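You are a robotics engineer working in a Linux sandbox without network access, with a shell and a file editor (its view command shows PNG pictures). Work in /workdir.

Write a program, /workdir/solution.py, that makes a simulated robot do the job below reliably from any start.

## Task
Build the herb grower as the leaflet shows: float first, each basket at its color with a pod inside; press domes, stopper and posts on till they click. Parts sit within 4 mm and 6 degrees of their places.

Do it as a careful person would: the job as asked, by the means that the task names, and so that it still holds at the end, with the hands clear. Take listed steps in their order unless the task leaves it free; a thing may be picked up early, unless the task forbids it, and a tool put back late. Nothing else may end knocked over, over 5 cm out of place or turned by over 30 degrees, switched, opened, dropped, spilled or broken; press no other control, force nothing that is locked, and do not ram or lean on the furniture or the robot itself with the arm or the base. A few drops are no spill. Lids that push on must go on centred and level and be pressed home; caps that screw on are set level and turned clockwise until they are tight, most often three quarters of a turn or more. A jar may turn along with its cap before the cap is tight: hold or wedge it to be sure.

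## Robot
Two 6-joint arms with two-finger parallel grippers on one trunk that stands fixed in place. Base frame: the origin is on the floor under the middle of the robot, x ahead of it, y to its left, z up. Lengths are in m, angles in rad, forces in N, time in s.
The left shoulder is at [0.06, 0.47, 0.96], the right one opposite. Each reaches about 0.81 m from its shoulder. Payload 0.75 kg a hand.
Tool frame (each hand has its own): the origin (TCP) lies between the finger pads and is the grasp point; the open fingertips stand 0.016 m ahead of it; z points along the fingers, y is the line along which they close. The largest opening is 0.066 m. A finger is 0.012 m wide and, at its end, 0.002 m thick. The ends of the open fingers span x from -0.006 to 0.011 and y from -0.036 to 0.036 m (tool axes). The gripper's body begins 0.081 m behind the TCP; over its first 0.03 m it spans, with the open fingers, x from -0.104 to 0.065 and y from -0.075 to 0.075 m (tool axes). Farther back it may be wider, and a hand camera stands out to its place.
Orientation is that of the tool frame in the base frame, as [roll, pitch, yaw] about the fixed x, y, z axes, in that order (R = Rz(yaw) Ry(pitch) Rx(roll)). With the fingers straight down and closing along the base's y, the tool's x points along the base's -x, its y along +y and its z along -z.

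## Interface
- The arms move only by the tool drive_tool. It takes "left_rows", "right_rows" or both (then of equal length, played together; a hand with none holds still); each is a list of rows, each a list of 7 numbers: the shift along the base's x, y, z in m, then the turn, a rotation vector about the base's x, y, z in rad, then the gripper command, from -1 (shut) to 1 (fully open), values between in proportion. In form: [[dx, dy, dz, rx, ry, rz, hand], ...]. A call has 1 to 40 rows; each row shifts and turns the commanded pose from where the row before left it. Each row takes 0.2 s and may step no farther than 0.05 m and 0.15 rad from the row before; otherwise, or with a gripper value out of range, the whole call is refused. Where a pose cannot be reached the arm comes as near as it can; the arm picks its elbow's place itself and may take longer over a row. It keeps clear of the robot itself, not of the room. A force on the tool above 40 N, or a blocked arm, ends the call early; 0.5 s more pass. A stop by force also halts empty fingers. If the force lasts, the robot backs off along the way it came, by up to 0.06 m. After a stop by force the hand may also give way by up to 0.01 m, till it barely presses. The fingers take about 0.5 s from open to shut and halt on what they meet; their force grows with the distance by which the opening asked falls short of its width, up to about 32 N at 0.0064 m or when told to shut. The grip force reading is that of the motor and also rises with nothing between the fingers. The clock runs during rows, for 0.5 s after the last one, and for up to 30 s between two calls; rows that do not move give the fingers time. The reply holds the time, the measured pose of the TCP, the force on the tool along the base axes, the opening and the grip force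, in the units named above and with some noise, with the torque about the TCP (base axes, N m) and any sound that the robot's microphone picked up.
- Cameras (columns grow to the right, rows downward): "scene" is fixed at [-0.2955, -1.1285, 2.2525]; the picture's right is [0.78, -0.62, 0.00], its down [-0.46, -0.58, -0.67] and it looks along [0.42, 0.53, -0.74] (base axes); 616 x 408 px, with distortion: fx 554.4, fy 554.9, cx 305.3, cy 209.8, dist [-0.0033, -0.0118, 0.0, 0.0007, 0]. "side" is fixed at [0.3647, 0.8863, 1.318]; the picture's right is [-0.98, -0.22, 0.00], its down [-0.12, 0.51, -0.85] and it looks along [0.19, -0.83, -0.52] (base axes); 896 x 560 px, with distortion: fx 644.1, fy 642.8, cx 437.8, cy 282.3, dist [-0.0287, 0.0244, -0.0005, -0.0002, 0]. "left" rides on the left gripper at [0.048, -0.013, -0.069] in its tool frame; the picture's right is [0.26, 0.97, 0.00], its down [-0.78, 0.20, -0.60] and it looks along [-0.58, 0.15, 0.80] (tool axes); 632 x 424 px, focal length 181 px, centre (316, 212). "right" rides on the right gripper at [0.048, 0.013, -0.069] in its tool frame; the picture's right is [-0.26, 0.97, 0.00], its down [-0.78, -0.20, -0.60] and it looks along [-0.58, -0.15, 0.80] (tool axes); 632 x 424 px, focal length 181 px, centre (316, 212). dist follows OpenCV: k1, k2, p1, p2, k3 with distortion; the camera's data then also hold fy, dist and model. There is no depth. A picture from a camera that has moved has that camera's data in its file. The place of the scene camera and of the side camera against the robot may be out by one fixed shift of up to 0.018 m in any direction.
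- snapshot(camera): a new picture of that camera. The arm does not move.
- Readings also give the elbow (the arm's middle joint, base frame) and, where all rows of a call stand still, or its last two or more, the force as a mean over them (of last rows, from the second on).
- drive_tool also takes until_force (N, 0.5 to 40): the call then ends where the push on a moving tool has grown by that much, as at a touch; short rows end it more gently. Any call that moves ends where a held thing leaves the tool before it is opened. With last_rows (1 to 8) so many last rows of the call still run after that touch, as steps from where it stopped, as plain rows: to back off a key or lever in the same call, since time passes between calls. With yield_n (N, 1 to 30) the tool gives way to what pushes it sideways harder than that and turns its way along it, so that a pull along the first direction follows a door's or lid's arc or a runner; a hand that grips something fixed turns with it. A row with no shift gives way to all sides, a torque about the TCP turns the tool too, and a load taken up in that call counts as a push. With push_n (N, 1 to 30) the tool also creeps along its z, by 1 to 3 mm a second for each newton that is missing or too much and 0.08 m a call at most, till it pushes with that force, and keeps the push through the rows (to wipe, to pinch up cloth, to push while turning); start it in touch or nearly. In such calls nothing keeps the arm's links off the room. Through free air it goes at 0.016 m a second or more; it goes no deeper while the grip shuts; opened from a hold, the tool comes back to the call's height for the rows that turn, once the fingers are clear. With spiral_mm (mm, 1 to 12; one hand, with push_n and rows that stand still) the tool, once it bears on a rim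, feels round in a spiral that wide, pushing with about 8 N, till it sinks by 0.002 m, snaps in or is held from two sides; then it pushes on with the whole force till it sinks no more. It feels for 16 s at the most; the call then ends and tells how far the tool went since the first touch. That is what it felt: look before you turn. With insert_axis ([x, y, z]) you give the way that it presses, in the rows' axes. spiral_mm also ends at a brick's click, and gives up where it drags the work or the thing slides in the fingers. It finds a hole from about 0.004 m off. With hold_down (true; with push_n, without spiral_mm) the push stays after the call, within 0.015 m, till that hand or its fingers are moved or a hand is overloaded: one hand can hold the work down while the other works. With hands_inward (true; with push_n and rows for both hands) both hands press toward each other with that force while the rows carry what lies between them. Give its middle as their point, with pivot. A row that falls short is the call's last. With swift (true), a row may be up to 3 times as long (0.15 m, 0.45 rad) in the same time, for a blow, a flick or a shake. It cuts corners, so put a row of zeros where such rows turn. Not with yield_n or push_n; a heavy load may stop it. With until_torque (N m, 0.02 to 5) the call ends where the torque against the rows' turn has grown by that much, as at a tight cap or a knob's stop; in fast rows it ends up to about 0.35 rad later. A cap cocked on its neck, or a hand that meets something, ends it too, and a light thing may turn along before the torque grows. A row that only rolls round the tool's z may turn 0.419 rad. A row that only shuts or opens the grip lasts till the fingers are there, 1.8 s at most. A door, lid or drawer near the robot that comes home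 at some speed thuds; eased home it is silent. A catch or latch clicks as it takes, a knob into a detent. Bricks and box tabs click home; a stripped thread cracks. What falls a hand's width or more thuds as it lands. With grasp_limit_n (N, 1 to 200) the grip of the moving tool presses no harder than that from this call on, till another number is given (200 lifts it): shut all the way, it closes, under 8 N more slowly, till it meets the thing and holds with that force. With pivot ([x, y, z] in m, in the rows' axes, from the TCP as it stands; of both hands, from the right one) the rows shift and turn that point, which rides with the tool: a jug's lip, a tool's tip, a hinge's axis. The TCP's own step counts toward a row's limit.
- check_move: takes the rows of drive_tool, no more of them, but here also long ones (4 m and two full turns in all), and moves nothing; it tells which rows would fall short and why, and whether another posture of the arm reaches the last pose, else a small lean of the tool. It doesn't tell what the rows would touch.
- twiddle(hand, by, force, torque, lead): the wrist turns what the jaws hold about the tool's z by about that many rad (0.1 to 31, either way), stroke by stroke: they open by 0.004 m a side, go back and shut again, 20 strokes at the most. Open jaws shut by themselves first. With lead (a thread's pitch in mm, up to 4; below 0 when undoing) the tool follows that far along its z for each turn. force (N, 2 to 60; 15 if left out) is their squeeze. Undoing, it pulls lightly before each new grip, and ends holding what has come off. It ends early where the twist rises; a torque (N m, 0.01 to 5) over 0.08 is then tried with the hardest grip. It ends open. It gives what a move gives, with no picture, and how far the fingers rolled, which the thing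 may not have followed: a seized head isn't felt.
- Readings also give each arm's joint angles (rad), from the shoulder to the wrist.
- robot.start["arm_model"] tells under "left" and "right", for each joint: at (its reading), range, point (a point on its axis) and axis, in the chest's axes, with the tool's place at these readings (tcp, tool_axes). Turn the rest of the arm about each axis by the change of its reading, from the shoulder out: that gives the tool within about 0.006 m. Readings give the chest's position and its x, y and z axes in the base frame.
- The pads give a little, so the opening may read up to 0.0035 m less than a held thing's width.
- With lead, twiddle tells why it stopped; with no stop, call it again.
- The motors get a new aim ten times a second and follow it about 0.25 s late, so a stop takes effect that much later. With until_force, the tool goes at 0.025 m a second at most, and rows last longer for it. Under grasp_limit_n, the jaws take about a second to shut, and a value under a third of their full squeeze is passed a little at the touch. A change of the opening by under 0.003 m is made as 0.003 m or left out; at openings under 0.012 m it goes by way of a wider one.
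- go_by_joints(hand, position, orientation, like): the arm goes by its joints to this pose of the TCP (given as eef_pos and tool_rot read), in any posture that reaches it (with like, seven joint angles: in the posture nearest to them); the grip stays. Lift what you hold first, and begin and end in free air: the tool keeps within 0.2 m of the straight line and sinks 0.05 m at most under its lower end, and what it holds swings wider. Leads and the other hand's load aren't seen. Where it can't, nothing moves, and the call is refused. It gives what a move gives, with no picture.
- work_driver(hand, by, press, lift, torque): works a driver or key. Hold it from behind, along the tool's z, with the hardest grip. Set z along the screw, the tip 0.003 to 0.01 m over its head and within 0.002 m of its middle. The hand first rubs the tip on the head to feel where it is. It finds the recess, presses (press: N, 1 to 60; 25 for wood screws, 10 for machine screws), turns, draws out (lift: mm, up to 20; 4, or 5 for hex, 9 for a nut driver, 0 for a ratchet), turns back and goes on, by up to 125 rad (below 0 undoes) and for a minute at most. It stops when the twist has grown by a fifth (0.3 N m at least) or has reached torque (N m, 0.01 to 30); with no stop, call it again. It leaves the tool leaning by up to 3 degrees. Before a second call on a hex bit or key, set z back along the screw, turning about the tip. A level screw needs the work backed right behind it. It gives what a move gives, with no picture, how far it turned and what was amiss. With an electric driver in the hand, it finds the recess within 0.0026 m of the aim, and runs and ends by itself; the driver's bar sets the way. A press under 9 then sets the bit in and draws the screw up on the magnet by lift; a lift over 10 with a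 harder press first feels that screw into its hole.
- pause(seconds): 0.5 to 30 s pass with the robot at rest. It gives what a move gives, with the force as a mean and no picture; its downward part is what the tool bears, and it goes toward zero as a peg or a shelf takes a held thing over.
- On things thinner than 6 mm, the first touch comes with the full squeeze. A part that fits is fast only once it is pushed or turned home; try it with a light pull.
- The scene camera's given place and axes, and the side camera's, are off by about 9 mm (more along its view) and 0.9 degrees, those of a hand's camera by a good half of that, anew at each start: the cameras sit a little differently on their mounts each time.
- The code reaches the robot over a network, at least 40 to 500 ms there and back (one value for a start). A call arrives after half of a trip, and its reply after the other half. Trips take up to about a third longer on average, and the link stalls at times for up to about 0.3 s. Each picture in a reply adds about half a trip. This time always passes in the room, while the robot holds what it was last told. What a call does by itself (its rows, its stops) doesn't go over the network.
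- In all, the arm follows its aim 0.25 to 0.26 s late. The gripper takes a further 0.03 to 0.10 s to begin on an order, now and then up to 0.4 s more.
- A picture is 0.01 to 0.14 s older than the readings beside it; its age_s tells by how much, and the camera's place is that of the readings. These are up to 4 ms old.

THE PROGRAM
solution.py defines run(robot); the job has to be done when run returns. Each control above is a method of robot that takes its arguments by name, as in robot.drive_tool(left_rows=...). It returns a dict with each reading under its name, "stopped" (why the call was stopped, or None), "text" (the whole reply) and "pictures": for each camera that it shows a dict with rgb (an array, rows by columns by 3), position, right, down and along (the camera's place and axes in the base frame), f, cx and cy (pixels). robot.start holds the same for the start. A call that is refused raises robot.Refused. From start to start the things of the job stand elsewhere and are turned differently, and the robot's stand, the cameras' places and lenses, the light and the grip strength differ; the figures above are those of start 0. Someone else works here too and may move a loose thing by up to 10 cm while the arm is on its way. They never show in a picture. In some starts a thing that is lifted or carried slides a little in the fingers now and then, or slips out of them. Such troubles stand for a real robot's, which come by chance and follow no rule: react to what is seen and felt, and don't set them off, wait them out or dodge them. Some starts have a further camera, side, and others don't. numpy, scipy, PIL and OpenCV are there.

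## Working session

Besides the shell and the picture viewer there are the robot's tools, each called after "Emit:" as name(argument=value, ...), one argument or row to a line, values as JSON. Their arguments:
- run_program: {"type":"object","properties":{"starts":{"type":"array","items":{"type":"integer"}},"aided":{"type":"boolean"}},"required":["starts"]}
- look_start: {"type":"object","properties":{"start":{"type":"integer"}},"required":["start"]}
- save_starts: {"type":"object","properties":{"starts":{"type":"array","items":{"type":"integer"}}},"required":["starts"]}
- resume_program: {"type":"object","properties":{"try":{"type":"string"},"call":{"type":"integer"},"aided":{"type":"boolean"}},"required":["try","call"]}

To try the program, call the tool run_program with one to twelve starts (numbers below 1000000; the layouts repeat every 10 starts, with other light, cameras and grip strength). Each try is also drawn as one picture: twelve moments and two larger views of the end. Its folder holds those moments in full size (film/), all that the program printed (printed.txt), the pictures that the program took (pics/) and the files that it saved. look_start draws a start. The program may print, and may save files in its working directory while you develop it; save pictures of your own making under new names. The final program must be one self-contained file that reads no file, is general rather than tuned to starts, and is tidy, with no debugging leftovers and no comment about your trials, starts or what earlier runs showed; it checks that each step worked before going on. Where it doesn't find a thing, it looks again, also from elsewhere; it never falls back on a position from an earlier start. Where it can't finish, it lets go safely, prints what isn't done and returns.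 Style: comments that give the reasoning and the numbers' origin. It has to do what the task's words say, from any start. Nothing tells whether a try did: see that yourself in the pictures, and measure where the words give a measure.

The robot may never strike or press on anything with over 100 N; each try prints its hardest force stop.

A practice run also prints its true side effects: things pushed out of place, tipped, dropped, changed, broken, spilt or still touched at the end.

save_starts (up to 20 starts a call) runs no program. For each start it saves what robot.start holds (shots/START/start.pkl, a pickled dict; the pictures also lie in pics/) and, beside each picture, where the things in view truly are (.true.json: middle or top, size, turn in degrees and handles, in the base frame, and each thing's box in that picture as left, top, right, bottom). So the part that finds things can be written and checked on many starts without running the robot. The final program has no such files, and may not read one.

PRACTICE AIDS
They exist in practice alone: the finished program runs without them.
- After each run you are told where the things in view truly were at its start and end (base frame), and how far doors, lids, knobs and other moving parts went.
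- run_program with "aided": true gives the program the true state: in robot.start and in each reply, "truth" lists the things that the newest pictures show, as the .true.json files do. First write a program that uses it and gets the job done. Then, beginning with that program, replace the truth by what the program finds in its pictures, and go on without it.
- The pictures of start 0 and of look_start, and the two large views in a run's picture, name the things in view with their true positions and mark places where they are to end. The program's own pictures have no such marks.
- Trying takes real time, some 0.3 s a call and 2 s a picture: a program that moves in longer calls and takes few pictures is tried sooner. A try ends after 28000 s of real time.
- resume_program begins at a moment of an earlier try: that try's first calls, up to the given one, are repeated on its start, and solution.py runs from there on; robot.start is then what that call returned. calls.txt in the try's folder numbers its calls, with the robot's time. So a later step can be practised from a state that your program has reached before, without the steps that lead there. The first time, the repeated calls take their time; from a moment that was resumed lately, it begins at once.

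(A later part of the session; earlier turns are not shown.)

```bash
cd /workdir && cat src/e_find.py && cat src/e_fit.py && grep -h "locate leaflet\|locate trough" runs/01[257]_*/out.txt | grep "^[0-9][0-9] \|^1[01][0-9] " | grep -v "\] \[" | cut -c1-90 | head -80
```

```text
# ---------------------------------------------------------------- finding things

CELL = 3 * MM


def white_of(views):
    """What a camera makes of white: the brightest 3 % of its pixels show the trough, lamp or leaflet.
    The cast is taken from those that are not overexposed."""
    def brightest(colours):
        return hue_of(np.median(colours[colours.min(1) >= np.percentile(colours.min(1), 97)], 0))

    colours = np.vstack([view.rgb[view.clear > 0][::7] for view in views])
    return np.append(brightest(colours[colours.max(1) < 245])[:2], brightest(colours)[2])


def paints_of(views, tray):
    """The paints as the camera that took these pictures sees them. A dome differs from the tray by less
    than white can be judged, so once the small tray is found, both are reckoned from its own colour."""
    paints, white = np.float32(list(PAINTS.values())), white_of(views)
    paints[:, :3] += white
    if tray.pose is not None:
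        points, colours = carry(tray.pose, grid((-0.15, -0.05), (0.15, 0.115), 8 * MM, 8 * MM).reshape(-1, 3)), []
        for view in views:
            pixels, depth = view.project(points)
            colours += list(view.at(view.rgb, pixels[(view.at(view.clear, pixels) > 0) & (depth > 0.03) & (depth < 0.45)]))
        if len(colours) > 100:
            paints[np.isin(list(PAINTS), ["grey", "clear"]), :3] += np.median(hue_of(colours), 0) - white - LIT_TRAY
    return paints


def votes(views, paints, points):
    """For each point, the share of the pictures that show one of the paints there; near ones count more."""
    agree, total = 0, 0.3
    for view in views:
        pixels, depth = view.project(points)
        weight = view.at(view.clear, pixels) * (depth > 0.03) * 0.3 / np.maximum(norm(points - view.eye), 0.2)
        agree, total = agree + weight * view.at(view.shows(paints), pixels), total + weight
    return agree / total


def grid(low, high, z, cell=CELL):
    x, y = np.meshgrid(np.arange(low[0], high[0], cell), np.arange(low[1], high[1], cell), indexing="ij")
    return np.stack([x, y, 0 * x + z], -1)


def stencil(thing, z):
    """A level cut through a thing: above 0 within its outline, below 0 in a band around it."""
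    half = CELL * np.ceil(thing.shape.radius / CELL + 5)
    solid = thing.distance(grid((-half, -half), (half + CELL / 2,) * 2, z)) < 1 * MM
    inside = np.zeros(solid.shape, np.uint8)
    cv2.drawContours(inside, cv2.findContours(np.uint8(solid), cv2.RETR_EXTERNAL, cv2.CHAIN_APPROX_NONE)[0], -1, 1, -1)
    away = cv2.distanceTransform(1 - inside, cv2.DIST_L2, 5)
    band = (away > 1) & (away < 5.5)
    return np.float32(inside / max(inside.sum(), 1) - band / max(band.sum(), 1))


def guesses(thing, views, table, low, high, places):
    """Poses at which the thing's outline holds much of its paint and little lies around it."""
    shape, ways, scores = thing.shape, [], []
    for lean, support in shape.rests:
        model = thing.at(shape.resting((table + support) * UP, lean))
        if shape.round:
            heights = table + support + np.ptp(carry(model.pose, shape.skin)[:, 2]) * np.array([0.3, 0.6, 0.88])
        else:
            heights = table + support + np.array([1 * MM, shape.solids[0].top - 1 * MM])
        layers = [(np.float32(votes(views, thing.paints, grid(low, high, z))), stencil(model, z)) for z in heights]
        yaws = np.arange(0.0, 360, 4 if not shape.round else 15 if np.sin(lean) > 0.1 else 360)
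        ways.append(np.array([shape.resting(support * UP, lean, yaw * DEG) for yaw in yaws]))
        scores.append(np.array([np.mean([matched(share, cut, yaw) for share, cut in layers], 0) for yaw in yaws]))
    spots, found = grid(low, high, table), []
    best = np.max([own.max(0) for own in scores], 0)
    for _ in range(places):
        if best.max() < 0.05:
            break
        apart = 0.7 * min(shape.radius, 0.045) if shape.round else 0.07
        near = norm(spots - spots[np.unravel_index(best.argmax(), best.shape)]) < apart
        best[near] = 0
        # Paint tells poorly which end is which, so each way of resting there gets its chance.
        for own_ways, own in zip(ways, scores):
            here = own[:, near]
            way, spot = np.unravel_index(np.argsort(-here, axis=None)[:60 * len(here)], here.shape)
            poses = shifted(own_ways[way], spots[near][spot])
            merit = here[way, spot] - (overhang(thing, poses, views) if shape.round else 0)
            for _ in range(4 if shape.round else 2):
                if np.isfinite(merit.max()):
                    found.append(poses[merit.argmax()])
                    axis = 2 if shape.round else 0
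                    merit[poses[:, :3, axis] @ found[-1][:3, axis] > np.cos(25 * DEG if shape.round else 1.5)] = -np.inf
    return found


def matched(share, cut, yaw):
    turned = cv2.warpAffine(cut, cv2.getRotationMatrix2D((len(cut) // 2,) * 2, yaw, 1), cut.shape)
    return cv2.filter2D(share, -1, turned, borderType=cv2.BORDER_CONSTANT)


def overhang(thing, poses, views):
    """How far the thing would stick out of its paint at each pose, in mm on average. Only the table's
    paint is surely behind it; any other may be something in front, and counts half."""
    points = carry(poses, thing.shape.skin[::len(thing.shape.skin) // 50 + 1])
    near, total = showing(thing.at(poses[0]), views)[:8], 0
    for view in near:
        pixels, depth = view.project(points)
        away = cv2.distanceTransform(np.uint8(~view.shows(thing.paints)), cv2.DIST_L2, 3)
        off = np.minimum(view.at(away, pixels) * depth / view.f / MM, 5) * view.at(view.clear, pixels)
        total += (off * (0.5 + 0.5 * view.at(view.shows(["table"]), pixels))).mean(1) / len(near)
    return total


def spread(thing, shift, height, lean, yaw):
    """How far a thing may be off (mm and degrees), turning about its middle; a post about its foot."""
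    S = np.diag([shift * MM, shift * MM, height * MM, lean * DEG, lean * DEG, yaw * DEG])
    if thing.shape is not POST or lean_of(thing.pose) > 30 * DEG:
        S[:3, 3:] = np.cross(S[3:, 3:].T, thing.pose[:3, 3] - thing.middle).T
    return S


def likeness(thing, views, others):
    """How well the thing's outline and the patch of its paint overlap in the pictures, 0 to 1."""
    if not thing.paints:
        return 0.3              # bare metal mirrors its surroundings; its edges alone have to tell
    radius, paints = thing.shape.radius, thing.paints
    trays = [other.distance(thing.middle[None], 1)[0] for other in others if other.shape in (SMALL_TRAY, LARGE_TRAY)]
    if thing.shape.clear and trays and min(trays) > 0.03:
        paints = paints + ["grey"]          # on anything darker than the tray a dome looks like the tray
    across, depths = np.linspace(-1.15, 1.15, 15) * radius, np.arange(-radius, radius, 3 * MM)
    both, either = 0, 5
    for view in views:
        sight = unit(thing.middle - view.eye)
        u = unit(np.cross(sight, view.camera[:3, 1] + view.camera[:3, 0]))
        points = (thing.middle + across[:, None, None] * u + across[:, None] * np.cross(sight, u)).reshape(-1, 3)
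        pixels, depth = view.project(points)
        seen = (view.at(view.clear, pixels) > 0) & (depth > 0.03)
        if seen.any():
            walk = points[seen, None] + depths[:, None] * unit(points[seen] - view.eye)[:, None]
            solid = thing.distance(walk, 0) < 0
            covered, painted = solid.any(1), view.at(view.shows(paints), pixels[seen])
            first = np.where(covered[:, None], walk[np.arange(len(walk)), solid.argmax(1)], points[seen])
            counts = view.unhidden(first, others)
            both, either = both + (covered & painted)[counts].sum(), either + (covered | painted)[counts].sum()
    return both / either


def showing(thing, views):
    """The pictures that show some of the thing, the nearest first."""
    points = carry(thing.pose, thing.shape.skin)
    views = [view for view in views if view.at(view.clear, view.project(points)[0]).mean() > (0.3 if thing.shape.round else 0.12)]
    return sorted(views, key=lambda view: norm(view.eye - thing.middle))


def ranked(thing, poses, views, others, rough=True):
    """The thing fitted from each of the poses, as (score, edges, paint, thing), the best first."""
    trials = []
    for T in poses:
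        trial = thing.at(T)
        near = showing(trial, views)[:12]
        if trial.shape.round:
            loose = spread(trial, 5, 4, 4, 10) if 0.5 < lean_of(T) < 2.6 else spread(trial, 6, 6, 3, 3)
            edges = fit(trial, near, loose, others, (4, 3, 2, 1.5, 1))
        else:
            # Reaching far, a fit would use height and lean to put two parallel edges on one step.
            if rough:
                fit(trial, near, spread(trial, 6, 0.2, 0.02, 3), others, (6, 5, 4, 3, 2))
            edges = fit(trial, near, spread(trial, 3, 1.5, 0.4, 1.5), others, (2, 2, 1.5, 1, 1))
        paint = likeness(trial, near, others)
        skin = carry(trial.pose, trial.shape.skin) + 4 * MM * UP          # clear of what it stands on
        # Where pictures leave it open, a thing is rather as it was than not, and rather not upside down.
        belief = 1.12 if T is thing.pose else 0.88 if lean_of(T) > 2.6 else 1
        if not any((other.distance(skin) < -2 * MM).mean() > 0.15
                   or other.shape is trial.shape and norm(other.middle - trial.middle) < 14 * MM for other in others):
            trials.append((belief * edges * (paint + 0.2), edges, paint, trial))
    return sorted(trials, key=lambda trial: -trial[0])


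def tipped(thing):
    """Poses of a standing thing that leans, as on a tray's edge or a seat's rim."""
    return [pose(thing.middle, turn(2, heading) @ turn(1, lean * DEG)) @ pose(-thing.shape.middle)
            for lean in (14, 28) for heading in HEADINGS[::3]]


def on_edge(thing, others):
    """Whether a small thing stands partly on a tray and partly beside it."""
    trays = [other for other in others if other.shape in (SMALL_TRAY, LARGE_TRAY)]
    return any(abs(tray.shape.solids[0].section(x, y)) < thing.shape.box[1, 0] and z < thing.shape.middle[2] + 0.02
               for tray in trays for x, y, z in [place(inverse(tray.pose), thing.middle)])


def second_thoughts(thing, trials, views, others):
    """A fit stays near where it began, so unless nearly all edges were found the best trial is tried again.
    A standing thing is tipped, if there is a reason why it might lean. A long thing is slid along its long
    edges, which fit anywhere, and then, as long as that helps, moved each way by the 5 mm between its edges."""
    def tried(poses, rough):
        return sorted(trials + ranked(trials[0][3], poses, views, others, rough), key=lambda trial: -trial[0])

    if not trials or trials[0][1] > 0.8:
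        return trials
    best = trials[0][3]
    if best.shape.round:
        may_lean = lean_of(best.pose) < 40 * DEG and best.shape is not POST and (thing.askew or on_edge(best, others))
        return tried(tipped(best) if may_lean else [], True)
    trials = tried([best.pose @ pose([side * far * MM, 0, 0]) for far in (0, 12, 25, 38, 51) for side in (1, -1)][1:], True)
    kicks = [(5, 0, 0, 0, 0, 0), (0, 4, 0, 0, 0, 0), (0, 0, 0, 0, 0, 2)]
    if best.shape in (DECK, LAMP):              # these may lie askew on their seats
        kicks += [(0, 0, 6, 0, 0, 0), (0, 0, 0, 4, 0, 0), (0, 0, 0, 10, 0, 0), (0, 0, 0, 0, 2.5, 0), (0, 0, 0, 0, 6, 0)]
    kicks = nudged(pose(), np.vstack([np.zeros(6), kicks, np.negative(kicks)]) * np.repeat([MM, DEG], 3))
    for _ in range(4):
        before, T = trials[0][1], trials[0][3].pose
        if best.shape is TROUGH and thing.pose is not None:
            T = pose([*T[:2, 3], thing.pose[2, 3]], turn(2, heading_of(T)))
        if before < 0.85:
            trials = tried(T @ kicks, False)
        if trials[0][1] < before + 0.02:
            break
    return trials


def lying_posts(views, room, post, low, high):
    """A post mirrors what is round it, so a lying one is found by its two long sides alone: in the
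    pictures laid flat at the height of its axis, on the table, on a tray or across a tray's edge."""
    cell, found = 1.5 * MM, []
    sides = np.zeros((2, 101, 101), np.float32)
    sides[0, 5:-5, 45], sides[1, 5:-5, 55] = 1 / 91, 1 / 91
    for height in room.table + np.array([7.4, 11.4, 15.4]) * MM:
        spots, runs, total = grid(low, high, height, cell), 0, 0.3
        for view in views:
            pixels, depth = view.project(spots)
            flat = cv2.remap(view.tone, np.float32(pixels), None, cv2.INTER_LINEAR)
            step = cv2.Sobel(flat, -1, 0, 1) + 1j * cv2.Sobel(flat, -1, 1, 0)
            weight = view.at(view.clear, pixels) * (depth > 0.03) * (0.2 / norm(spots - view.eye)) ** 2
            # Squared, a step's direction is the same from dark to light as from light to dark.
            runs, total = runs + weight * (step ** 2).sum(-1) / ((np.abs(step) ** 2).sum(-1) + 0.3 ** 2), total + weight
        runs *= (room.distance(spots + 3 * MM * UP, [post]) > 1 * MM) / total
        for yaw in range(0, 180, 3):
            along = np.float32(-(runs * np.exp(-2j * yaw * DEG)).real)
            both = np.minimum(*(matched(along, side, yaw) for side in sides))
            found.append((both.max(), spots.reshape(-1, 3)[both.argmax()], yaw * DEG))
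    return [pose(spot, turn(2, yaw) @ turn(1, 90 * DEG)) @ pose(slide * MM * UP - POST.middle)
            for _, spot, yaw in sorted(found, key=lambda one: -one[0])[:10] for slide in range(-24, 25, 8)]


def black_end_up(post, views):
    """A post's pose, turned end over end if its top pin, which is black, seems to be the paler one."""
    pins = carry(post.pose, np.array([[5, 9, 13], [162, 166, 170]]).reshape(-1, 1) * MM * UP)
    foot, top = sum(view.at(view.tone, view.project(pins)[0]).reshape(2, -1).mean(1) for view in showing(post, views)[:5])
    return post.pose if top < foot else post.pose @ pose(176 * MM * UP, turn(0, np.pi))


def leaflet_guesses(views, table):
    """Poses of the leaning card at which it is white just inside its foot and sides, and not just outside."""
    x, y, yaw = (a.ravel() for a in np.meshgrid(np.arange(0.6, 1, 0.012), np.arange(-0.3, 0.45, 0.024), np.arange(-42, 43, 6) * DEG))
    poses = pose(np.c_[x, y, 0 * x + table], turn(2, yaw) @ turn(1, -61 * DEG))
    rim = [[(inward, y, 0) for y in np.linspace(-180, 180, 9)]
           + [(x, side * (211 - inward), 0) for x in (40, 110, 180) for side in (1, -1)] for inward in (12, -12)]
    inside, outside = (votes(views, ["white"], carry(poses, np.array(points) * MM)).mean(1) for points in rim)
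    return poses[np.argsort(outside - inside)[:3]]


# ---------------------------------------------------------------- fitting shapes to pictures

def pull(view, thing, others, reach, shake):
    """How one picture's steps pull on a thing: the least-squares equations (6 x 7) for a step of its
    pose, then how many of its edges lie on a step, and how many should. Shake is how far the camera
    may be from its reckoned place."""
    points, planes = view.edges(thing, others)
    if len(points) < 5:
        return np.zeros((6, 7)), 0, 0
    # A step of reach beyond the first is a pixel, or 1.5 mm where that is more.
    wide = 1 + (reach - 1) * np.clip(1.5 * MM * view.f / np.median(view.project(points)[1]), 1, 4)
    off, sure, scale = view.steps_near(points, planes, wide)
    # Edge points less than 4 pixels apart share their errors and count as one.
    crowd = np.minimum(1, scale * 2.5 * MM / 4)
    weight = crowd * sure / (1 + (off / (0.6 * wide)) ** 2) / (0.5 ** 2 + (0.3 * MM * scale) ** 2)
    # Blur and round corners make a thing look up to a pixel larger or smaller all round, just as
    # if it were nearer or farther. That and the shake are each picture's own unknowns.
    swell = planes @ unit(points.mean(0) - view.eye)
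    swell *= (0.7 + 0.2 * MM * scale) / max(swell.std(), 1e-3)
    J = np.c_[scale[:, None] * np.c_[planes, np.cross(points - thing.pose[:3, 3], planes)], off]
    own = np.c_[scale[:, None] * planes * shake, swell]
    mixed = own.T @ (weight[:, None] * J)
    A = J.T @ (weight[:, None] * J) - mixed.T @ np.linalg.solve(own.T @ (weight[:, None] * own) + np.eye(4), mixed)
    return A[:6], (crowd * sure * (np.abs(off) < 0.8 + 0.4 * MM * scale)).sum(), crowd.sum()


def fit(thing, views, spread, others=(), reaches=(4, 3, 2, 1.5, 1, 1), shake=0.5 * MM):
    """Moves a thing till its edges lie on the pictures' steps, and returns the share of them that do.
    The spread says how far it may be from where it was: a matrix whose columns are such steps."""
    start, x = thing.pose, np.zeros(spread.shape[1])            # in units of the spread
    for reach in reaches:
        A, found, sought = map(sum, zip((np.zeros((6, 7)), 0, 5), *(pull(view, thing, others, reach, shake) for view in views)))
        x -= np.linalg.solve(spread.T @ A[:, :6] @ spread + np.eye(len(x)), x - spread.T @ A[:, 6])
        thing.pose = nudged(start, spread @ x)
    return found / sought


def fit_post(post, views, spread, others=(), shake=0.5 * MM):
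    """Fits a post, and returns a score and the share of its edges that fit. Its long sides fit however
    far it slides or tips toward the camera, so the edges of its lower pin, its foot and its tip count extra."""
    score = edges = fit(post, views, spread, others, (3, 2, 1.5, 1, 1), shake)
    for view in views:
        points, planes = view.edges(post, others)
        if len(points):
            off, sure, scale = view.steps_near(points, planes, 1)
            good = sure ** 2 * np.exp(-(off / (0.8 + 0.2 * MM * scale)) ** 2)
            part = np.digitize(carry(inverse(post.pose), points)[:, 2] / MM, (POST_PIN + 0.5, 50, 171))
            score += np.bincount(part, good, 4) / (np.bincount(part, None, 4) + 2) @ (1, 0.4, 0, 0.7) / len(views)
    return score, edges
96 locate leaflet 0.83 0.35 lean 59.62 [890.  154.3 877.5] 
96 locate trough 0.74 0.6 lean 0.27 [545.8 168.1 773.8] 
90 locate leaflet 0.9 0.28 lean 59.99 [918.4  60.6 871. ] 
90 locate trough 0.68 0.57 lean 1.1 [593.1 193.7 771.6] 
107 locate leaflet 0.84 0.34 lean 59.69 [834.9 296.  870.7] 
107 locate trough 0.77 0.6 lean 0.16 [541.8 210.6 770.7] 
94 locate leaflet 0.91 0.35 lean 59.76 [837.3 302.3 876.1] 
94 locate trough 0.85 0.63 lean 0.29 [502.5 203.4 774.2] 
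103 locate leaflet 0.92 0.29 lean 59.69 [876.4 225.4 873.2] 
103 locate trough 0.86 0.6 lean 0.26 [550.2 200.3 772.9] 
106 locate leaflet 0.87 0.34 lean 59.52 [895.6  87.7 870. ] 
106 locate trough 0.74 0.69 lean 0.27 [493.7  87.  770. ] 
112 locate leaflet 0.86 0.34 lean 59.92 [883.6 139.8 875.3] 
112 locate trough 0.88 0.58 lean 0.3 [563.5  75.1 772.8] 
96 locate leaflet 0.93 0.33 lean 60.5 [905.6  91.2 878.5] 
96 locate trough 0.83 0.61 lean 0.82 [499.9  64.1 774.6] 
98 locate leaflet 0.89 0.28 lean 59.9 [957.1 -63.3 876.7] 
98 locate trough 0.81 0.6 lean 0.19 [574.4   4.3 774.4] 
109 locate leaflet 0.83 0.36 lean 59.77 [855.1 140.9 874.4] 
109 locate trough 0.87 0.66 lean 0.26 [491.4 165.4 772.3] 
97 locate leaflet 0.87 0.32 lean 59.67 [890.8 152.  877.3] 
97 locate trough 0.84 0.59 lean 0.27 [545.7 166.4 774. ] 
92 locate leaflet 0.85 0.31 lean 59.79 [918.2  59.5 870. ] 
92 locate trough 0.7 0.57 lean 1.04 [592.5 193.4 771.5] 
97 locate leaflet 0.87 0.31 lean 59.58 [891.1 151.4 877.1] 
97 locate trough 0.77 0.61 lean 0.42 [545.8 166.7 774.3] 
104 locate leaflet 0.86 0.33 lean 59.79 [891.3 153.1 877.1] 
104 locate trough 0.82 0.61 lean 0.28 [546.4 167.6 773.4] 
111 locate leaflet 0.82 0.33 lean 59.72 [889.7 154.  878. ] 
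111 locate trough 0.81 0.62 lean 0.5 [546.1 168.3 775.1] 
94 locate leaflet 0.8 0.31 lean 59.96 [835.5 294.2 870.9] 
94 locate trough 0.86 0.6 lean 0.53 [542.2 209.2 770. ] 
99 locate leaflet 0.84 0.35 lean 59.72 [836.7 301.8 872.8] 
99 locate trough 0.83 0.62 lean 0.37 [501.5 203.  772.6] 
110 locate leaflet 0.87 0.31 lean 59.87 [875.5 225.  873.9] 
110 locate trough 0.84 0.6 lean 0.05 [550.5 199.7 772.9] 
108 locate leaflet 0.83 0.34 lean 59.13 [897.7  91.1 871.3] 
108 locate trough 0.64 0.69 lean 0.37 [495.7  88.8 769.8] 
91 locate leaflet 0.85 0.33 lean 59.85 [882.8 140.3 874.4] 
91 locate trough 0.77 0.57 lean 0.5 [563.   75.8 772.4] 
104 locate leaflet 0.88 0.35 lean 60.1 [905.5  94.5 878.3] 
104 locate trough 0.76 0.7 lean 1.14 [499.7  65.9 774.7] 
106 locate leaflet 0.87 0.29 lean 59.51 [958.5 -64.1 874.9] 
106 locate trough 0.76 0.63 lean 0.18 [575.1   4.1 772.3] 
97 locate leaflet 0.83 0.35 lean 59.73 [857.8 140.6 870.3] 
97 locate trough 0.84 0.64 lean 0.34 [492.3 165.  769.6] 
94 locate leaflet 0.92 0.29 lean 59.63 [918.3  59.5 871.3] 
94 locate trough 0.8 0.57 lean 0.41 [593.1 192.8 770.9] 
94 locate leaflet 0.9 0.3 lean 60.02 [883.  139.8 875.6] 
94 locate trough 0.88 0.57 lean 0.25 [563.3  75.  773. ] 
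115 locate leaflet 0.85 0.33 lean 60.42 [902.3  91.9 877.7] 
115 locate trough 0.81 0.68 lean 0.74 [498.2  64.4 773.3] 
103 locate leaflet 0.88 0.32 lean 60.06 [958.8 -62.1 876. ] 
103 locate trough 0.73 0.62 lean 0.59 [574.3   5.1 773.4] 
91 locate leaflet 0.86 0.36 lean 58.92 [858.7 139.1 868.7] 
91 locate trough 0.6 0.39 lean 1.63 [832.7 149.6 770.7] 
99 locate leaflet 0.88 0.33 lean 59.67 [892.2 152.7 876.9] 
99 locate trough 0.8 0.57 lean 0.39 [546.5 166.8 773.1] 
95 locate leaflet 0.86 0.28 lean 60.2 [917.4  61.8 869. ] 
95 locate trough 0.7 0.56 lean 0.8 [592.8 194.8 770.3] 
94 locate leaflet 0.82 0.3 lean 60.03 [835.  295.5 872.1] 
94 locate trough 0.76 0.62 lean 0.45 [542.1 210.2 771.7] 
90 locate leaflet 0.82 0.36 lean 60.26 [836.1 302.9 875.1] 
90 locate trough 0.8 0.63 lean 0.38 [502.7 203.4 773.2] 
108 locate leaflet 0.87 0.31 lean 59.86 [876.4 226.1 873.7] 
108 locate trough 0.88 0.6 lean 0.32 [550.3 200.7 772.9] 
92 locate leaflet 0.93 0.33 lean 59.6 [894.1  89.3 874. ] 
92 locate trough 0.78 0.69 lean 0.03 [494.3  88.5 772.5] 
100 locate leaflet 0.85 0.34 lean 59.82 [836.4 303.5 873.8] 
100 locate trough 0.76 0.61 lean 0.68 [502.5 204.1 773.6] 
108 locate leaflet 0.84 0.34 lean 59.72 [896.4  93.4 873. ] 
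108 locate trough 0.78 0.7 lean 0.07 [495.8  90.1 771.4] 
```

View /workdir/runs/017_start303/film.png

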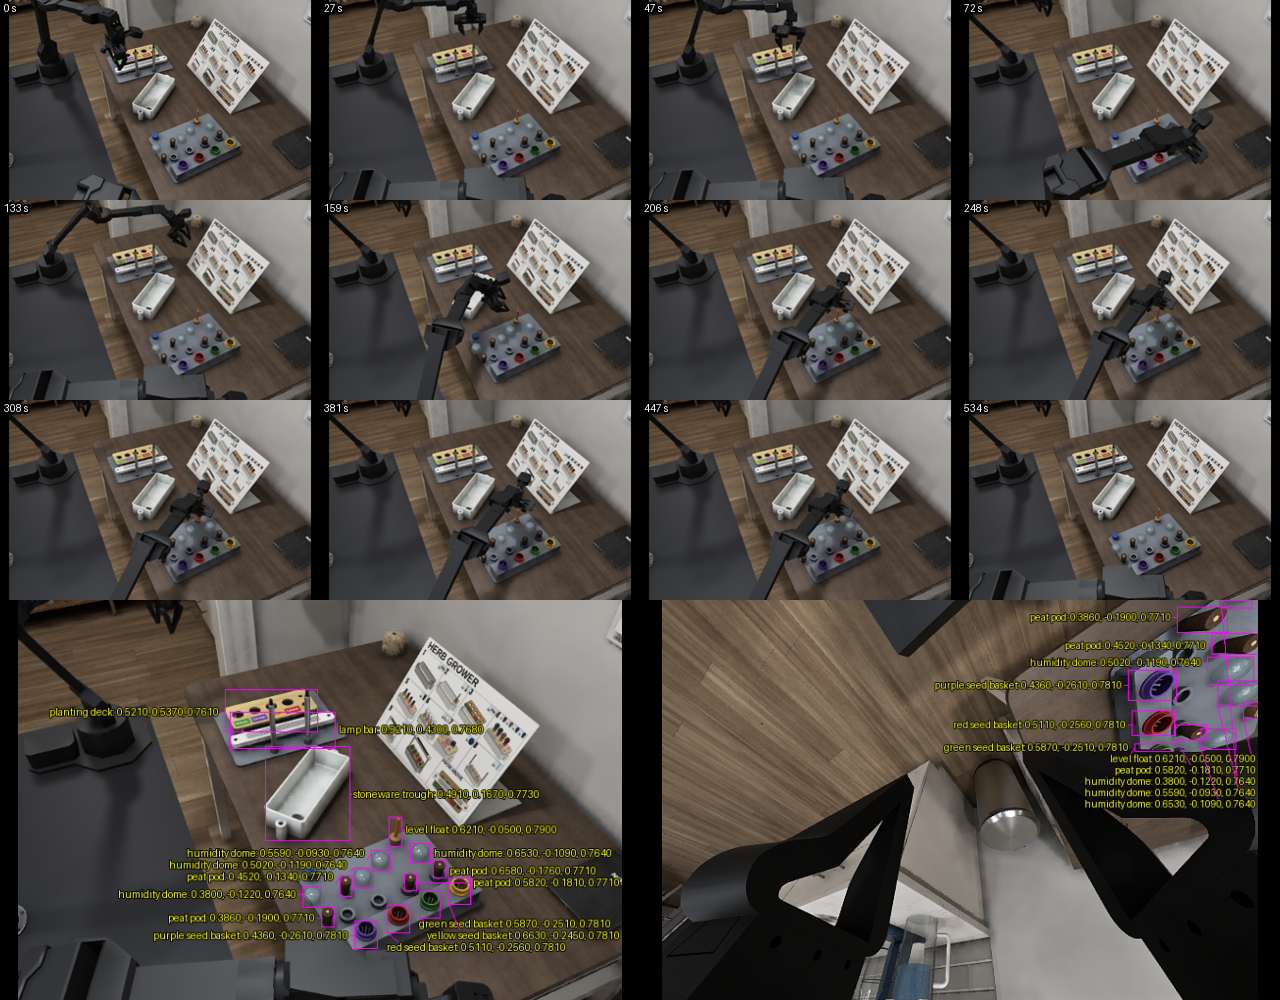

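```bash
cd /workdir && cat dev/nv.py | head -90; ls dev | tr '\n' ' '; cat src/dev_log.py
```

```text
# note viewer / replay: N=Run('008_start39'); N.view(k) = View of picture k; N.show([note numbers])
import sys,os,pickle,time
sys.path.insert(0,'/workdir/dev'); sys.path.insert(0,'/workdir')
import util; from util import sheet
from core import load,FakeRobot
exec(load('a_head','b_arm','c_shape','c_parts','c_view','d_calib','e_fit','e_find','f_room','g_plan','h_eyes','i_hands'))
np.set_printoptions(precision=1,suppress=True,linewidth=200)
def say(*a): print(*[round(float(x),2) if isinstance(x,(float,np.floating)) else x for x in a])
def note(*a): pass
SHP={'trough':TROUGH,'deck':DECK,'lamp bar':LAMP,'float':FLOAT,'stopper':STOPPER,'pod':POD,'dome':DOME,'post':POST,'small tray':SMALL_TRAY,'large tray':LARGE_TRAY,'leaflet':LEAFLET}
PT={'trough':['white'],'deck':['bamboo'],'lamp bar':['white'],'float':['cork','orange'],'stopper':['blue'],'pod':['peat'],'dome':['clear'],'post':[],'small tray':['grey','clear'],'large tray':['grey','clear','bamboo'],'leaflet':['white']}
TN={'stoneware trough':'trough','level float':'float','planting deck':'deck','peat pod':'pod','humidity dome':'dome'}
def mk(n,T): return Thing(n,SHP.get(n,BASKET),PT.get(n,[n.split()[0]]),T)
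def draw(v,things,others=(),k=3,box=None):
    im=cv2.resize(v.rgb,None,fx=k,fy=k,interpolation=cv2.INTER_CUBIC); im=(255*(im/255.)**.8).astype(np.uint8)
    cs,_=cv2.findContours(cv2.resize(v.clear,None,fx=k,fy=k,interpolation=0),cv2.RETR_LIST,1); cv2.drawContours(im,cs,-1,(255,0,255),1)
    for t in things:
        p,n=v.edges(t,[*things,*others])
        if len(p)==0: continue
        uv=v.project(p)[0]; off,sure,sc=v.steps_near(p,n,1)
        for a,o,s in zip(uv,off,sure): cv2.circle(im,tuple(np.int32((a+.5)*k*8-4)),10,(0,255,0) if abs(o)<1 and s>.5 else (255,255,0) if s>.5 else (0,200,255),-1,cv2.LINE_AA,3)
    if box is not None:
        t=things[0] if box is True or isinstance(box,(int,float)) else box; m=8 if box is True or not isinstance(box,(int,float)) else box
        uv=v.project(carry(t.pose,t.shape.skin))[0]; lo=np.clip(uv.min(0)-m,0,[600,400]).astype(int)*k; hi=np.clip(uv.max(0)+m,20,[632,424]).astype(int)*k; im=im[lo[1]:hi[1],lo[0]:hi[0]]
    return im
def tiles(ims,n,size=320,labels=None,name='/workdir/v/a.png'):
    sheet([cv2.resize(i,None,fx=size/max(i.shape[:2]),fy=size/max(i.shape[:2]),interpolation=cv2.INTER_AREA) if i.size else np.zeros((9,9,3),np.uint8) for i in ims],n,labels=labels,name=name)
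class Run:
    def __init__(s,d):
        s.d=d if '/' in d else '/workdir/runs/'+d; s.L=util.calls(s.d); s.P=util.pics(s.d,load=False); s.R=FakeRobot(s.L[0][2]); s.arms={h:Arm(s.R,h) for h in('left','right')}; s.N=[]; s.V={}
        if os.path.exists(s.d+'/notes.pkl'):
            f=open(s.d+'/notes.pkl','rb')
            while True:
                try: s.N.append(pickle.load(f))
                except Exception: break
        for h,a in s.arms.items(): a.camera_shifts=[]
        for n in s.N:
            c=[k for k in range(max(0,n['pic']-25),min(n['pic']+1,len(s.P)))]
            n['k']=min(c,key=lambda k:np.abs(np.delete(s.P[k]['read'][s.P[k]['cam']+'_joint angles'],2)-n['read']).max()-1e-4*k); a=s.arms[s.P[n['k']]['cam']]; a.errors=n['errors']; a.paints=n['paints'] if 'paints' in n else np.float32(np.array(list(PAINTS.values()))+np.r_[n['white'],0,0,0])
    def view(s,k):
        if k not in s.V:
            p=dict(s.P[k]); p['rgb']=cv2.imread(p['file'])[...,::-1].copy(); a=s.arms[p['cam']]; a.take_reading(p['read']); s.R.snapshot=lambda camera:{'pictures':{camera:p},'text':''}
            s.V[k]=v=a.look(); v.k=k; v.t=p['read']['time_s']
        return s.V[k]
    def find(s,tag='',name='',t0=0,t1=1e9): return [n for n in s.N if tag in n['tag'] and t0<=n['t']<=t1 and (not name or any(name in x for x,_ in n['things'][:1]))]
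    def scene(s,n):
        v=s.view(n['k']); T=[mk(*x) for x in n['things']]; O=[mk(*x) for x in n['room'] if not any(x[0]==y[0] and norm(x[1][:3,3]-y[1][:3,3])<.004 for y in n['things'])]; return v,T,O
    def pic(s,n,box=None):
        v,T,O=s.scene(n); return draw(v,T,O,box=box)
    def truth(s,k,name):
        return [t for t in s.P[k]['truth'] or [] if name.split()[0] in t['name']]
def show(items,n=4,size=380,box=None):
    tiles([r.pic(x,box) for r,x in items],n,size,[f"{r.d[-2:]} t{x['t']:.0f} k{x['k']} {x['tag']}" for r,x in items])
def tname(n): return {'trough':'stoneware trough','float':'level float','deck':'planting deck','pod':'peat pod','dome':'humidity dome'}.get(n,n.replace(' basket',' seed basket'))
def nearest_truth(L,t):
    c=[x for x in L or [] if x['name']==tname(t.name)]
    return min(c,key=lambda x:norm(t.middle-x['centre'])) if c else None
def tcentre(t): return t.middle-(.003+.001)*t.pose[:3,2]*(t.shape is DECK)-.001*t.pose[:3,2]*(t.shape in(TROUGH,LAMP))*0
def gauge(r,arm):
    """rigid map from my frame to the true one, from all close looks of this arm"""
    A=[];B=[]
    for n in r.N:
        if n['tag'] in('inspect','hover','set down','stock') and (r.P[n['k']]['cam']==arm or n['tag']=='stock'):
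            for x in (n['things'] if n['tag']!='stock' else n['room']):
                t=mk(*x); tr=nearest_truth(r.P[n['k']]['truth'] if n['tag']!='stock' else r.L[0][2]['truth'],t)
                if tr and tr['tilt']<3 and norm(t.middle-tr['centre'])<.02 and (n['tag']!='stock' or (t.middle[1]>-.05)==(arm=='left')): A.append(tcentre(t)); B.append(tr['centre'])
    A,B=np.array(A),np.array(B); m=A.mean(0); J=np.concatenate([np.tile(np.eye(3),(len(A),1,1)),np.cross(np.eye(3)[None],(A-m)[:,None]).transpose(0,2,1)],2).reshape(-1,6)
    x=np.linalg.solve(J.T@J+np.diag([0,0,0,.05,.05,.003]),J.T@(B-A).ravel()); return nudged(pose(m),x)@pose(-m),np.std((B-A).ravel()-J@x)
def recal(r):
    import pickle; E=pickle.load(open('/workdir/dev/cal.pkl','rb'))[r.d.split('/')[-1]]
    for a,e in zip(r.arms.values(),E): a.errors=e
    r.V={}
ab.py c1.py c2.py cal.pkl cal1.py cal2.py cal3.py cal4.py cl.py core.py d1.py d2.py dim2.py dim3.py dims.json dims.py dims2.py dims3.py dims_out.json dims_poses.pkl dk.py dm.py dm2.py dm3.py e1.py e2.py e3.py e4.py ed.py f1.py fake.py fake2.py hue2.py ih.py kin2.py leaf.py lg.py lg2.py lg3.py lg4.py loose.pkl m1.py m2.py map.py mkset.py mkset2.py nv.py o1.py o2.py o3.py o4.py o5.py o6.py o7.py p1.py p2.py p3.py p4.py p5.py p6.py p7.py p8.py per.py ph.py ph2.py posts.pkl pp.py ps.py q1.py q2.py q3.py q4.py q5.py q6.py q7.py q8.py r1.py r2.py r3.py r4.py r5.py rb.py rect.py s1.py s57.py s60.py servo2.py servo3.py slip.py src_008 src_009 src_010 src_011b src_012 src_015 sv.py t1.py t32.py t33.py t34.py t35.py tip1.py tip2.py tip3.py tip4.py tips.pkl tr.py u1.py u2.py u3.py u4.py u5.py u6.py u7.py u8.py v1.py v2.py v3.py v4.py v5.py w1.py w2.py w3.py w4.py w5.py w6.py w7.py w8.py yellow.pkl z1.py z2.py 

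import pickle as _pickle, time as _time
np.set_printoptions(precision=1,suppress=True,linewidth=220)
_D={}
def say(*a):
    if 'out' not in _D: _D['out']=open('out.txt','w')
    print(f"{_D.get('t',0):.0f}",*[round(float(x),2) if isinstance(x,(float,np.floating)) else x for x in a],file=_D['out'],flush=True)
def note(tag,view,things,room):
    if 'notes' not in _D: _D['notes']=open('notes.pkl','wb')
    say(f'  [{_D["pics"]}]',tag)
    _pickle.dump(dict(tag=tag,pic=_D['pics'],t=_D['t'],errors=view.arm.errors,paints=view.arm.paints,read=view.read,things=[(t.name,t.pose) for t in things],room=[(t.name,t.pose) for t in room.things],table=room.table),_D['notes']); _D['notes'].flush()
class Log:
    def __init__(s,robot):
        s.r=robot; s.start=robot.start; s.Refused=robot.Refused; s.f=open('log.pkl','wb'); s.n=0; s.put('start',{},robot.start); _D['pics']=-1
    def put(s,name,kw,r):
        r=dict(r); r['pictures']={c:{k:v for k,v in p.items() if k!='rgb'} for c,p in r.get('pictures',{}).items()}; r['wall']=_time.time(); r['cpu']=_time.process_time()
        _pickle.dump((name,kw,r),s.f); s.f.flush(); _D['t']=r.get('time_s',_D.get('t',0))
        if name=='snapshot': _D['pics']+=1
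        extra=[l for l in r.get('text','').split('\n') if name not in('start','snapshot') and l and not l.startswith(('time_s','left_','right_','chest','left joints allow','right joints allow','stops so far'))]
        if extra: say('   !',s.n,' | '.join(extra)[:300])
    def __getattr__(s,name):
        def f(**kw):
            r=getattr(s.r,name)(**kw); s.n+=1; s.put(name,kw,r); return r
        return f
```

```bash
cd /workdir && cat src/c_view.py src/c_parts.py; cat src/a_head.py | head -40
```

```text
# ---------------------------------------------------------------- pictures

# A finger's blade and its root, as fitted to their outline in the hand camera's pictures: corners
# in tool x, y beyond the pad, and tool z.
FINGER = [np.array(corners) * MM for corners in (
    [(x, y, 16.8) for x in (-1.7, 9) for y in (-1, 2.7)] + [(-22, 3.5, -42), (23, 2, -32), (19, 24.5, -35)],
    [(-20, 4, -42), (-16, 11, -91), (39, 3, -66), (19, -1, -36), (24, 12, -43), (22.5, 34, -40), (36, 12, -68), (-14, 47, -72)])]

# Colours as measured in pictures, against the camera's white: the logarithms of red/green, of
# blue/green and of the brightness, then how far each varies with the shading.
PAINTS = {"white": (0.0, -0.01, -0.15, 0.035, 0.035, 0.2), "grey": (-0.015, 0.045, -0.72, 0.03, 0.03, 0.3),
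          "clear": (-0.09, 0.04, -0.5, 0.03, 0.03, 0.2), "table": (0.155, -0.135, -1.0, 0.045, 0.045, 0.25),
          "peat": (0.28, -0.22, -1.4, 0.05, 0.05, 0.35), "bamboo": (0.14, -0.34, -0.31, 0.05, 0.07, 0.15),
          "cork": (0.27, -0.38, -0.7, 0.06, 0.07, 0.3), "orange": (0.68, -0.65, -1.06, 0.15, 0.15, 0.3),
          "green": (-0.48, -0.62, -1.4, 0.18, 0.25, 0.6), "purple": (0.3, 0.65, -1.25, 0.13, 0.22, 0.6),
          "yellow": (0.22, -0.9, -0.9, 0.11, 0.25, 0.55), "red": (1.0, -0.03, -1.45, 0.33, 0.12, 0.6),
          "blue": (-0.42, 0.45, -1.15, 0.12, 0.12, 0.55), "other": (0.0, 0.0, -1.5, 0.6, 0.6, 1.2)}
LIT_TRAY = (-0.025, 0.048, -0.58)           # the open part of a tray, likewise


def hue_of(rgb):
    shade = np.log(np.asarray(rgb, np.float32) + 8)
    return shade @ np.float32([[1, 0, 1 / 3], [-1, -1, 1 / 3], [0, 1, 1 / 3]])


class View:
    """A hand camera's picture, with the joint readings that it was taken at."""

    def __init__(self, arm, picture, read):
        self.arm, self.read, self.opening = arm, read, arm.opening
        self.rgb = np.ascontiguousarray(picture["rgb"][..., :3])
        self.f, self.centre = picture["f"], np.array([picture["cx"], picture["cy"]]) - 0.5
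        self.labels = self.labelled = None
        self.update()

    def tone(self):
        """On a log scale a step counts the same in light and shade. Colour counts double, as the
        clear domes differ from the tray in little else."""
        shade = np.log(self.rgb.astype(np.float32) + 30)
        return 2 * shade - shade.mean(-1, keepdims=True)

    def update(self):
        self.tool = self.arm.fk(self.read + self.arm.errors[:6])
        self.camera = self.arm.camera_at(self.read, self.arm.errors)
        self.eye = self.camera[:3, 3]
        self.clear = np.zeros(self.rgb.shape[:2], np.uint8)
        self.clear[2:-2, 2:-2] = 1
        for piece, side in itertools.product(FINGER, (1, -1)):
            corners = (piece + [0, self.opening / 2, 0]) * [1, side, 1]
            pixels = np.clip(self.project(carry(self.tool, corners))[0], -2e4, 2e4)
            cv2.fillConvexPoly(self.clear, cv2.convexHull(np.int32(pixels)), 0)

    def from_tool(self):
        """The same picture in the tool's frame, where a held post keeps its place. Its top stands in
        front of the fingers, so they mask nothing."""
        view = copy.copy(self)
        view.tool, view.camera = pose(), inverse(self.tool) @ self.camera
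        view.eye, view.clear = view.camera[:3, 3], np.pad(np.ones_like(self.clear[2:-2, 2:-2]), 2)
        return view

    def shows(self, paints):
        """Whether each pixel's likeliest paint is one of these."""
        if self.labelled is not self.arm.paints:
            hue = hue_of(cv2.GaussianBlur(self.rgb, (3, 3), 0))
            costs = [cv2.transform(np.square(hue - p[:3]), 0.5 / np.square([p[3:]])) + np.log(p[3:]).sum() for p in self.arm.paints]
            self.labels, self.labelled = np.argmin(costs, 0).astype(np.uint8), self.arm.paints
            self.labels[(self.rgb.min(-1) > 215) & (self.rgb.max(-1) > 250)] = list(PAINTS).index("white")
        return np.isin(list(PAINTS), paints)[self.labels]

    def project(self, points):
        """Pixels and depths of points."""
        local = (points - self.eye) @ self.camera[:3, :3]
        depth = np.maximum(local[..., 2], 1e-6)
        return self.centre + self.f * local[..., :2] / depth[..., None], depth

    def rays(self, pixels):
        flat = (np.asarray(pixels, float) - self.centre) / self.f
        return unit(np.concatenate([flat, np.ones_like(flat[..., :1])], -1) @ self.camera[:3, :3].T)

    def at(self, image, pixels):
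        """An image's nearest values at pixels; those outside it take the border's."""
        column = np.clip(pixels[..., 0] + 0.5, 0, image.shape[1] - 1).astype(int)
        return image[np.clip(pixels[..., 1] + 0.5, 0, image.shape[0] - 1).astype(int), column]

    def unhidden(self, points, things):
        """Which points no thing stands in front of."""
        steps = np.r_[np.arange(1, 30, 2), np.arange(30, 340, 4)] * MM
        toward, seen = unit(self.eye - points), np.ones(len(points), bool)
        for thing in things:
            # Most things are nowhere near the sight lines, and of the others only the box needs walking through.
            near = np.flatnonzero(seen & (norm(np.cross(thing.middle - points, toward)) < thing.shape.radius))
            if len(near):
                start, along = carry(inverse(thing.pose), points[near]), toward[near] @ thing.pose[:3, :3] + 1e-12
                ends = np.sort((thing.shape.box[:, None] - start) / along, 0)
                enter, leave = np.maximum(ends[0].max(1), 0), np.minimum(ends[1].min(1), norm(self.eye - points[near]))
                far = enter[:, None] + steps[steps < (leave - enter).max()]
                ray, k = np.nonzero(far < leave[:, None])
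                seen[near[ray[thing.shape.distance(start[ray] + far[ray, k, None] * along[ray]) < -0.3 * MM]]] = False
        return seen

    def edges(self, thing, others):
        """The thing's edges that this picture can show: their points, and the normals of the planes
        through them and the eye."""
        rows = thing.shape.edges(place(inverse(thing.pose), self.eye))
        points = carry(thing.pose, rows[:, :3])
        planes = np.cross(rows[:, 3:] @ thing.pose[:3, :3].T, unit(points - self.eye))
        pixels, depth = self.project(points)
        keep = (self.at(self.clear, pixels) > 0) & (depth > 0.03) & (norm(planes) > 0.2)
        keep[keep] = self.unhidden(points[keep], [other for other in others if other is not thing] + [thing] * (not thing.shape.clear))
        return points[keep], unit(planes[keep])

    def steps_near(self, points, planes, reach):
        """Looks across each edge for a step in the picture, about reach pixels to either side.
        Returns how far off it is (pixels), how sure it is (0 to 1), and pixels per metre there."""
        pixels, depth = self.project(points)
        across = (planes @ self.camera[:3, :3])[:, :2]
        scale, across = self.f / depth / norm(across), unit(across)
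        offsets = np.arange(-int(4 * reach + 4), int(4 * reach + 5)) / 2
        line = pixels[:, None] + offsets[:, None] * across[:, None]
        beside = (across[:, ::-1] * [1, -1])[:, None]
        tone = sum(cv2.remap(self.tone, np.float32(line + k * beside), None, cv2.INTER_LINEAR) for k in (-1, 0, 1)) / 3
        step = norm(tone[:, 3:] - tone[:, :-3]) * (self.at(self.clear, line[:, 3:]) & self.at(self.clear, line[:, :-3]))
        before, here, after, offsets = step[:, :-2], step[:, 1:-1], step[:, 2:], offsets[2:-3] + 0.25
        # Grain makes steps of about 0.03; from 0.1 on a step is surely an edge.
        sure = ((here > before) & (here >= after) & (before > 0) & (after > 0)) * here ** 2 / (here ** 2 + 0.07 ** 2)
        best = (sure * here ** 0.3 * np.exp(-0.5 * (offsets / reach) ** 2)).argmax(1)
        before, here, after, sure = (a[np.arange(len(best)), best] for a in (before, here, after, sure))
        return offsets[best] + 0.25 * (after - before) / np.maximum(2 * here - before - after, 1e-6) * (sure > 0), sure, scale


# The kit and its two trays, as measured in close pictures. Weights are in N. Most feet have a
# 2 mm chamfer, so the lowest edge that shows lies that much above the support.
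EAR_X, EAR_TOP, RIM, FLOOR, PLATE = 141, 50, 66, 6, 8
FLANGE, COLLAR, POST_PIN, POST_SHOULDER, PLUG = 43, 46, 18, 158, 8.5
CONE_TIP = -45.5            # where the line through a basket's foot and flange meets its axis
STEM_HOLE, FILL_HOLE = (103, 22), (103, -22)
BASKET_HOLES = [(x, 8) for x in (-100, -48, 4, 56)]
LABELS = [(x, -34) for x, _ in BASKET_HOLES]
RACK_HOLES = [(x, -92) for x in (-114, -38, 38, 114)]
SOCKETS = [(-50, -105), (50, -105)]
TROUGH = Shape(Slab(2, RIM, rounded(260, 110, 11), rounded(249, 99, 6)),
               Turned(ring(35.5, 30, FLOOR, 40), *STEM_HOLE),
               *[Turned(ring(26.4, 10, 2, EAR_TOP), x) for x in (-EAR_X, EAR_X)],
               hidden=[Slab(0, FLOOR, rounded(256, 106, 9))],
               grasps=[pinch([x, y, RIM - 10], heading + flip, tilt, 10, 5.5, 24)
                       for x, y, heading in [(x, y, 0) for x in range(-100, 101, 25) for y in (-52.2, 52.2)]
                       + [(x, y, 90) for x in (-127.2, 127.2) for y in (-27, 27)]
                       for flip in (0, 180) for tilt in range(-40, 41, 10)])
# The deck is wider than the hand, so a finger goes into each of two neighbouring holes.
DECK = Shape(Slab(2, PLATE, rounded(260, 110, 11), circle(10.5, *STEM_HOLE), circle(23, *FILL_HOLE),
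                  *[circle(34, *hole) for hole in BASKET_HOLES]),
             marks=[lines_at(rounded(45.5, 25.5, 0.1, *label), PLATE) for label in LABELS], weight=1.2, rests=[(0, 20)],
             grasps=[pinch([x + 26, y, 4], heading, tilt, 11, 18.5, 19, ((x + 26) / 80) ** 2)
                     for x, y in BASKET_HOLES[:3] for heading in (-90, 90) for tilt in range(-40, 41, 10)])
LAMP = Shape(Slab(2, 14, rounded(310, 40, 11), circle(9.6, -EAR_X), circle(9.6, EAR_X)), weight=1.2, rests=[(0, 20)],
             grasps=[pinch([x, 0, 7], heading, tilt, 10, 40, 16, (x / 22) ** 2)
                     for x in range(-40, 41, 10) for heading in (0, 180) for tilt in range(-40, 41, 10)])
BASKET = Shape(Turned([(0, 0), (11.1, 0.7), (15.6, FLANGE), (21.4, FLANGE), (21.4, COLLAR), (17.4, COLLAR), (17.4, 58),
                       (14.2, 58), (13.3, FLANGE), (9, 3), (0, 3)]), rests=[(0, 8), (76, 2), (180, 2)],
               grasps=round_grasps(COLLAR + 2.5, 34.8, (FLANGE + 1.5, 42.8), (12, 26)), squeeze=12)
POD = Shape(Turned([(0, 0), (6.5, 0), (8.4, 2), (12.4, 46.5), (0, 47)]), marks=[lines_at(circle(6), 47.5)],
            rests=[(0, 6), (85, 4), (180, 4)], grasps=round_grasps(35, 24.5, (38, 24.5), (14, 20)), squeeze=6)
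DOME = Shape(Turned([(0, 0), (20.1, 0)] + [(20.2 * np.cos(a), 13 + 20.2 * np.sin(a)) for a in np.arange(0, 90, 10) * DEG]
                    + [(0, 33.2)]), marks=[lines_at(circle(35.2), 0)], clear=True, rests=[(0, 6), (180, 4)],
             grasps=round_grasps(3, 41), pushes=pushes_on(32), squeeze=30)
FLOAT = Shape(Turned([(0, 0), (11.5, 0), (13.5, 2), (13.5, 20.5), (3.7, 22.5), (3.7, 84), (0, 84)]), rests=[(0, 6), (90, 2)],
              grasps=round_grasps(66, 7.4, (45, 7.4), (11, 27)), squeeze=15)
STOPPER = Shape(Turned([(0, 0), (9.8, 0), (11.7, 2), (11.7, PLUG), (14.7, PLUG), (14.7, 21), (0, 22)]),
                rests=[(0, 4), (90, 2), (180, 4)], grasps=round_grasps(PLUG + 2, 29.4, (14, 29.4)), pushes=pushes_on(21.5))
# Tilted far back, the camera would look down the post and not see how it sits in the fingers.
POST = Shape(Turned([(0, 0), (4.3, 0), (4.3, POST_PIN), (7.4, POST_PIN), (7.4, POST_SHOULDER), (4.2, POST_SHOULDER),
                     (4.2, 172.5), (2.5, 174.5), (0, 174.5)]), weight=0.5, rests=[(0, 6), (90, 2)],
             grasps=round_grasps(110, 14.8, (100, 14.8), back=10), pushes=pushes_on(POST_SHOULDER + 2.5, 8.4))
LEAFLET = Shape(Slab(-2, 0, rounded(306, 422, 0.1, 153)))       # it stands at 61 degrees
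SMALL_TRAY = Shape(Slab(0, 8, rounded(330, 250, 14)),
                   Slab(50, 54, rounded(310, 52, 0.1, 0, -92), *[circle(34, *hole) for hole in RACK_HOLES]),
                   *[Turned(ring(32, 21, 8, 22), x, -22) for x, _ in RACK_HOLES],
                   hidden=[Slab(8, 50, rounded(6, 52, 0.1, x, -92)) for x in (-152, 152)])
LARGE_TRAY = Shape(Slab(0, 8, rounded(330, 250, 14)), *[Turned(ring(23, 11, 8, 25.5), *socket) for socket in SOCKETS],
                   hidden=[Slab(8, 20, rounded(8, 180, 0.1, x, 20)) for x in (-107, 107)])
"""Builds the herb grower: float, deck, baskets, pods, domes, stopper, posts and lamp bar.

Lengths are in metres and angles in radians; a pose is a 4 x 4 matrix in the base frame.
"""
import contextlib
import copy
import functools
import itertools
import re

import cv2
import numpy as np
from scipy.linalg import block_diag
from scipy.ndimage import map_coordinates
from scipy.sparse import coo_matrix
from scipy.sparse.csgraph import connected_components
from scipy.spatial import ConvexHull
from scipy.spatial.transform import Rotation

MM = 1e-3
DEG = np.pi / 180
UP = np.array([0.0, 0.0, 1.0])


class Trouble(Exception):
    """A step that did not work; the caller looks again and tries once more."""


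# ---------------------------------------------------------------- geometry

def turn(axis, angle):
    """Rotation matrices about axis 0, 1 or 2, for an angle or an array of angles."""
    angle = np.asarray(angle, float)
    i, j = (axis + 1) % 3, (axis + 2) % 3
    R = np.zeros(angle.shape + (3, 3))
    R[..., axis, axis] = 1
    R[..., i, i] = R[..., j, j] = np.cos(angle)
    R[..., j, i] = np.sin(angle)
    R[..., i, j] = -R[..., j, i]
    return R
```

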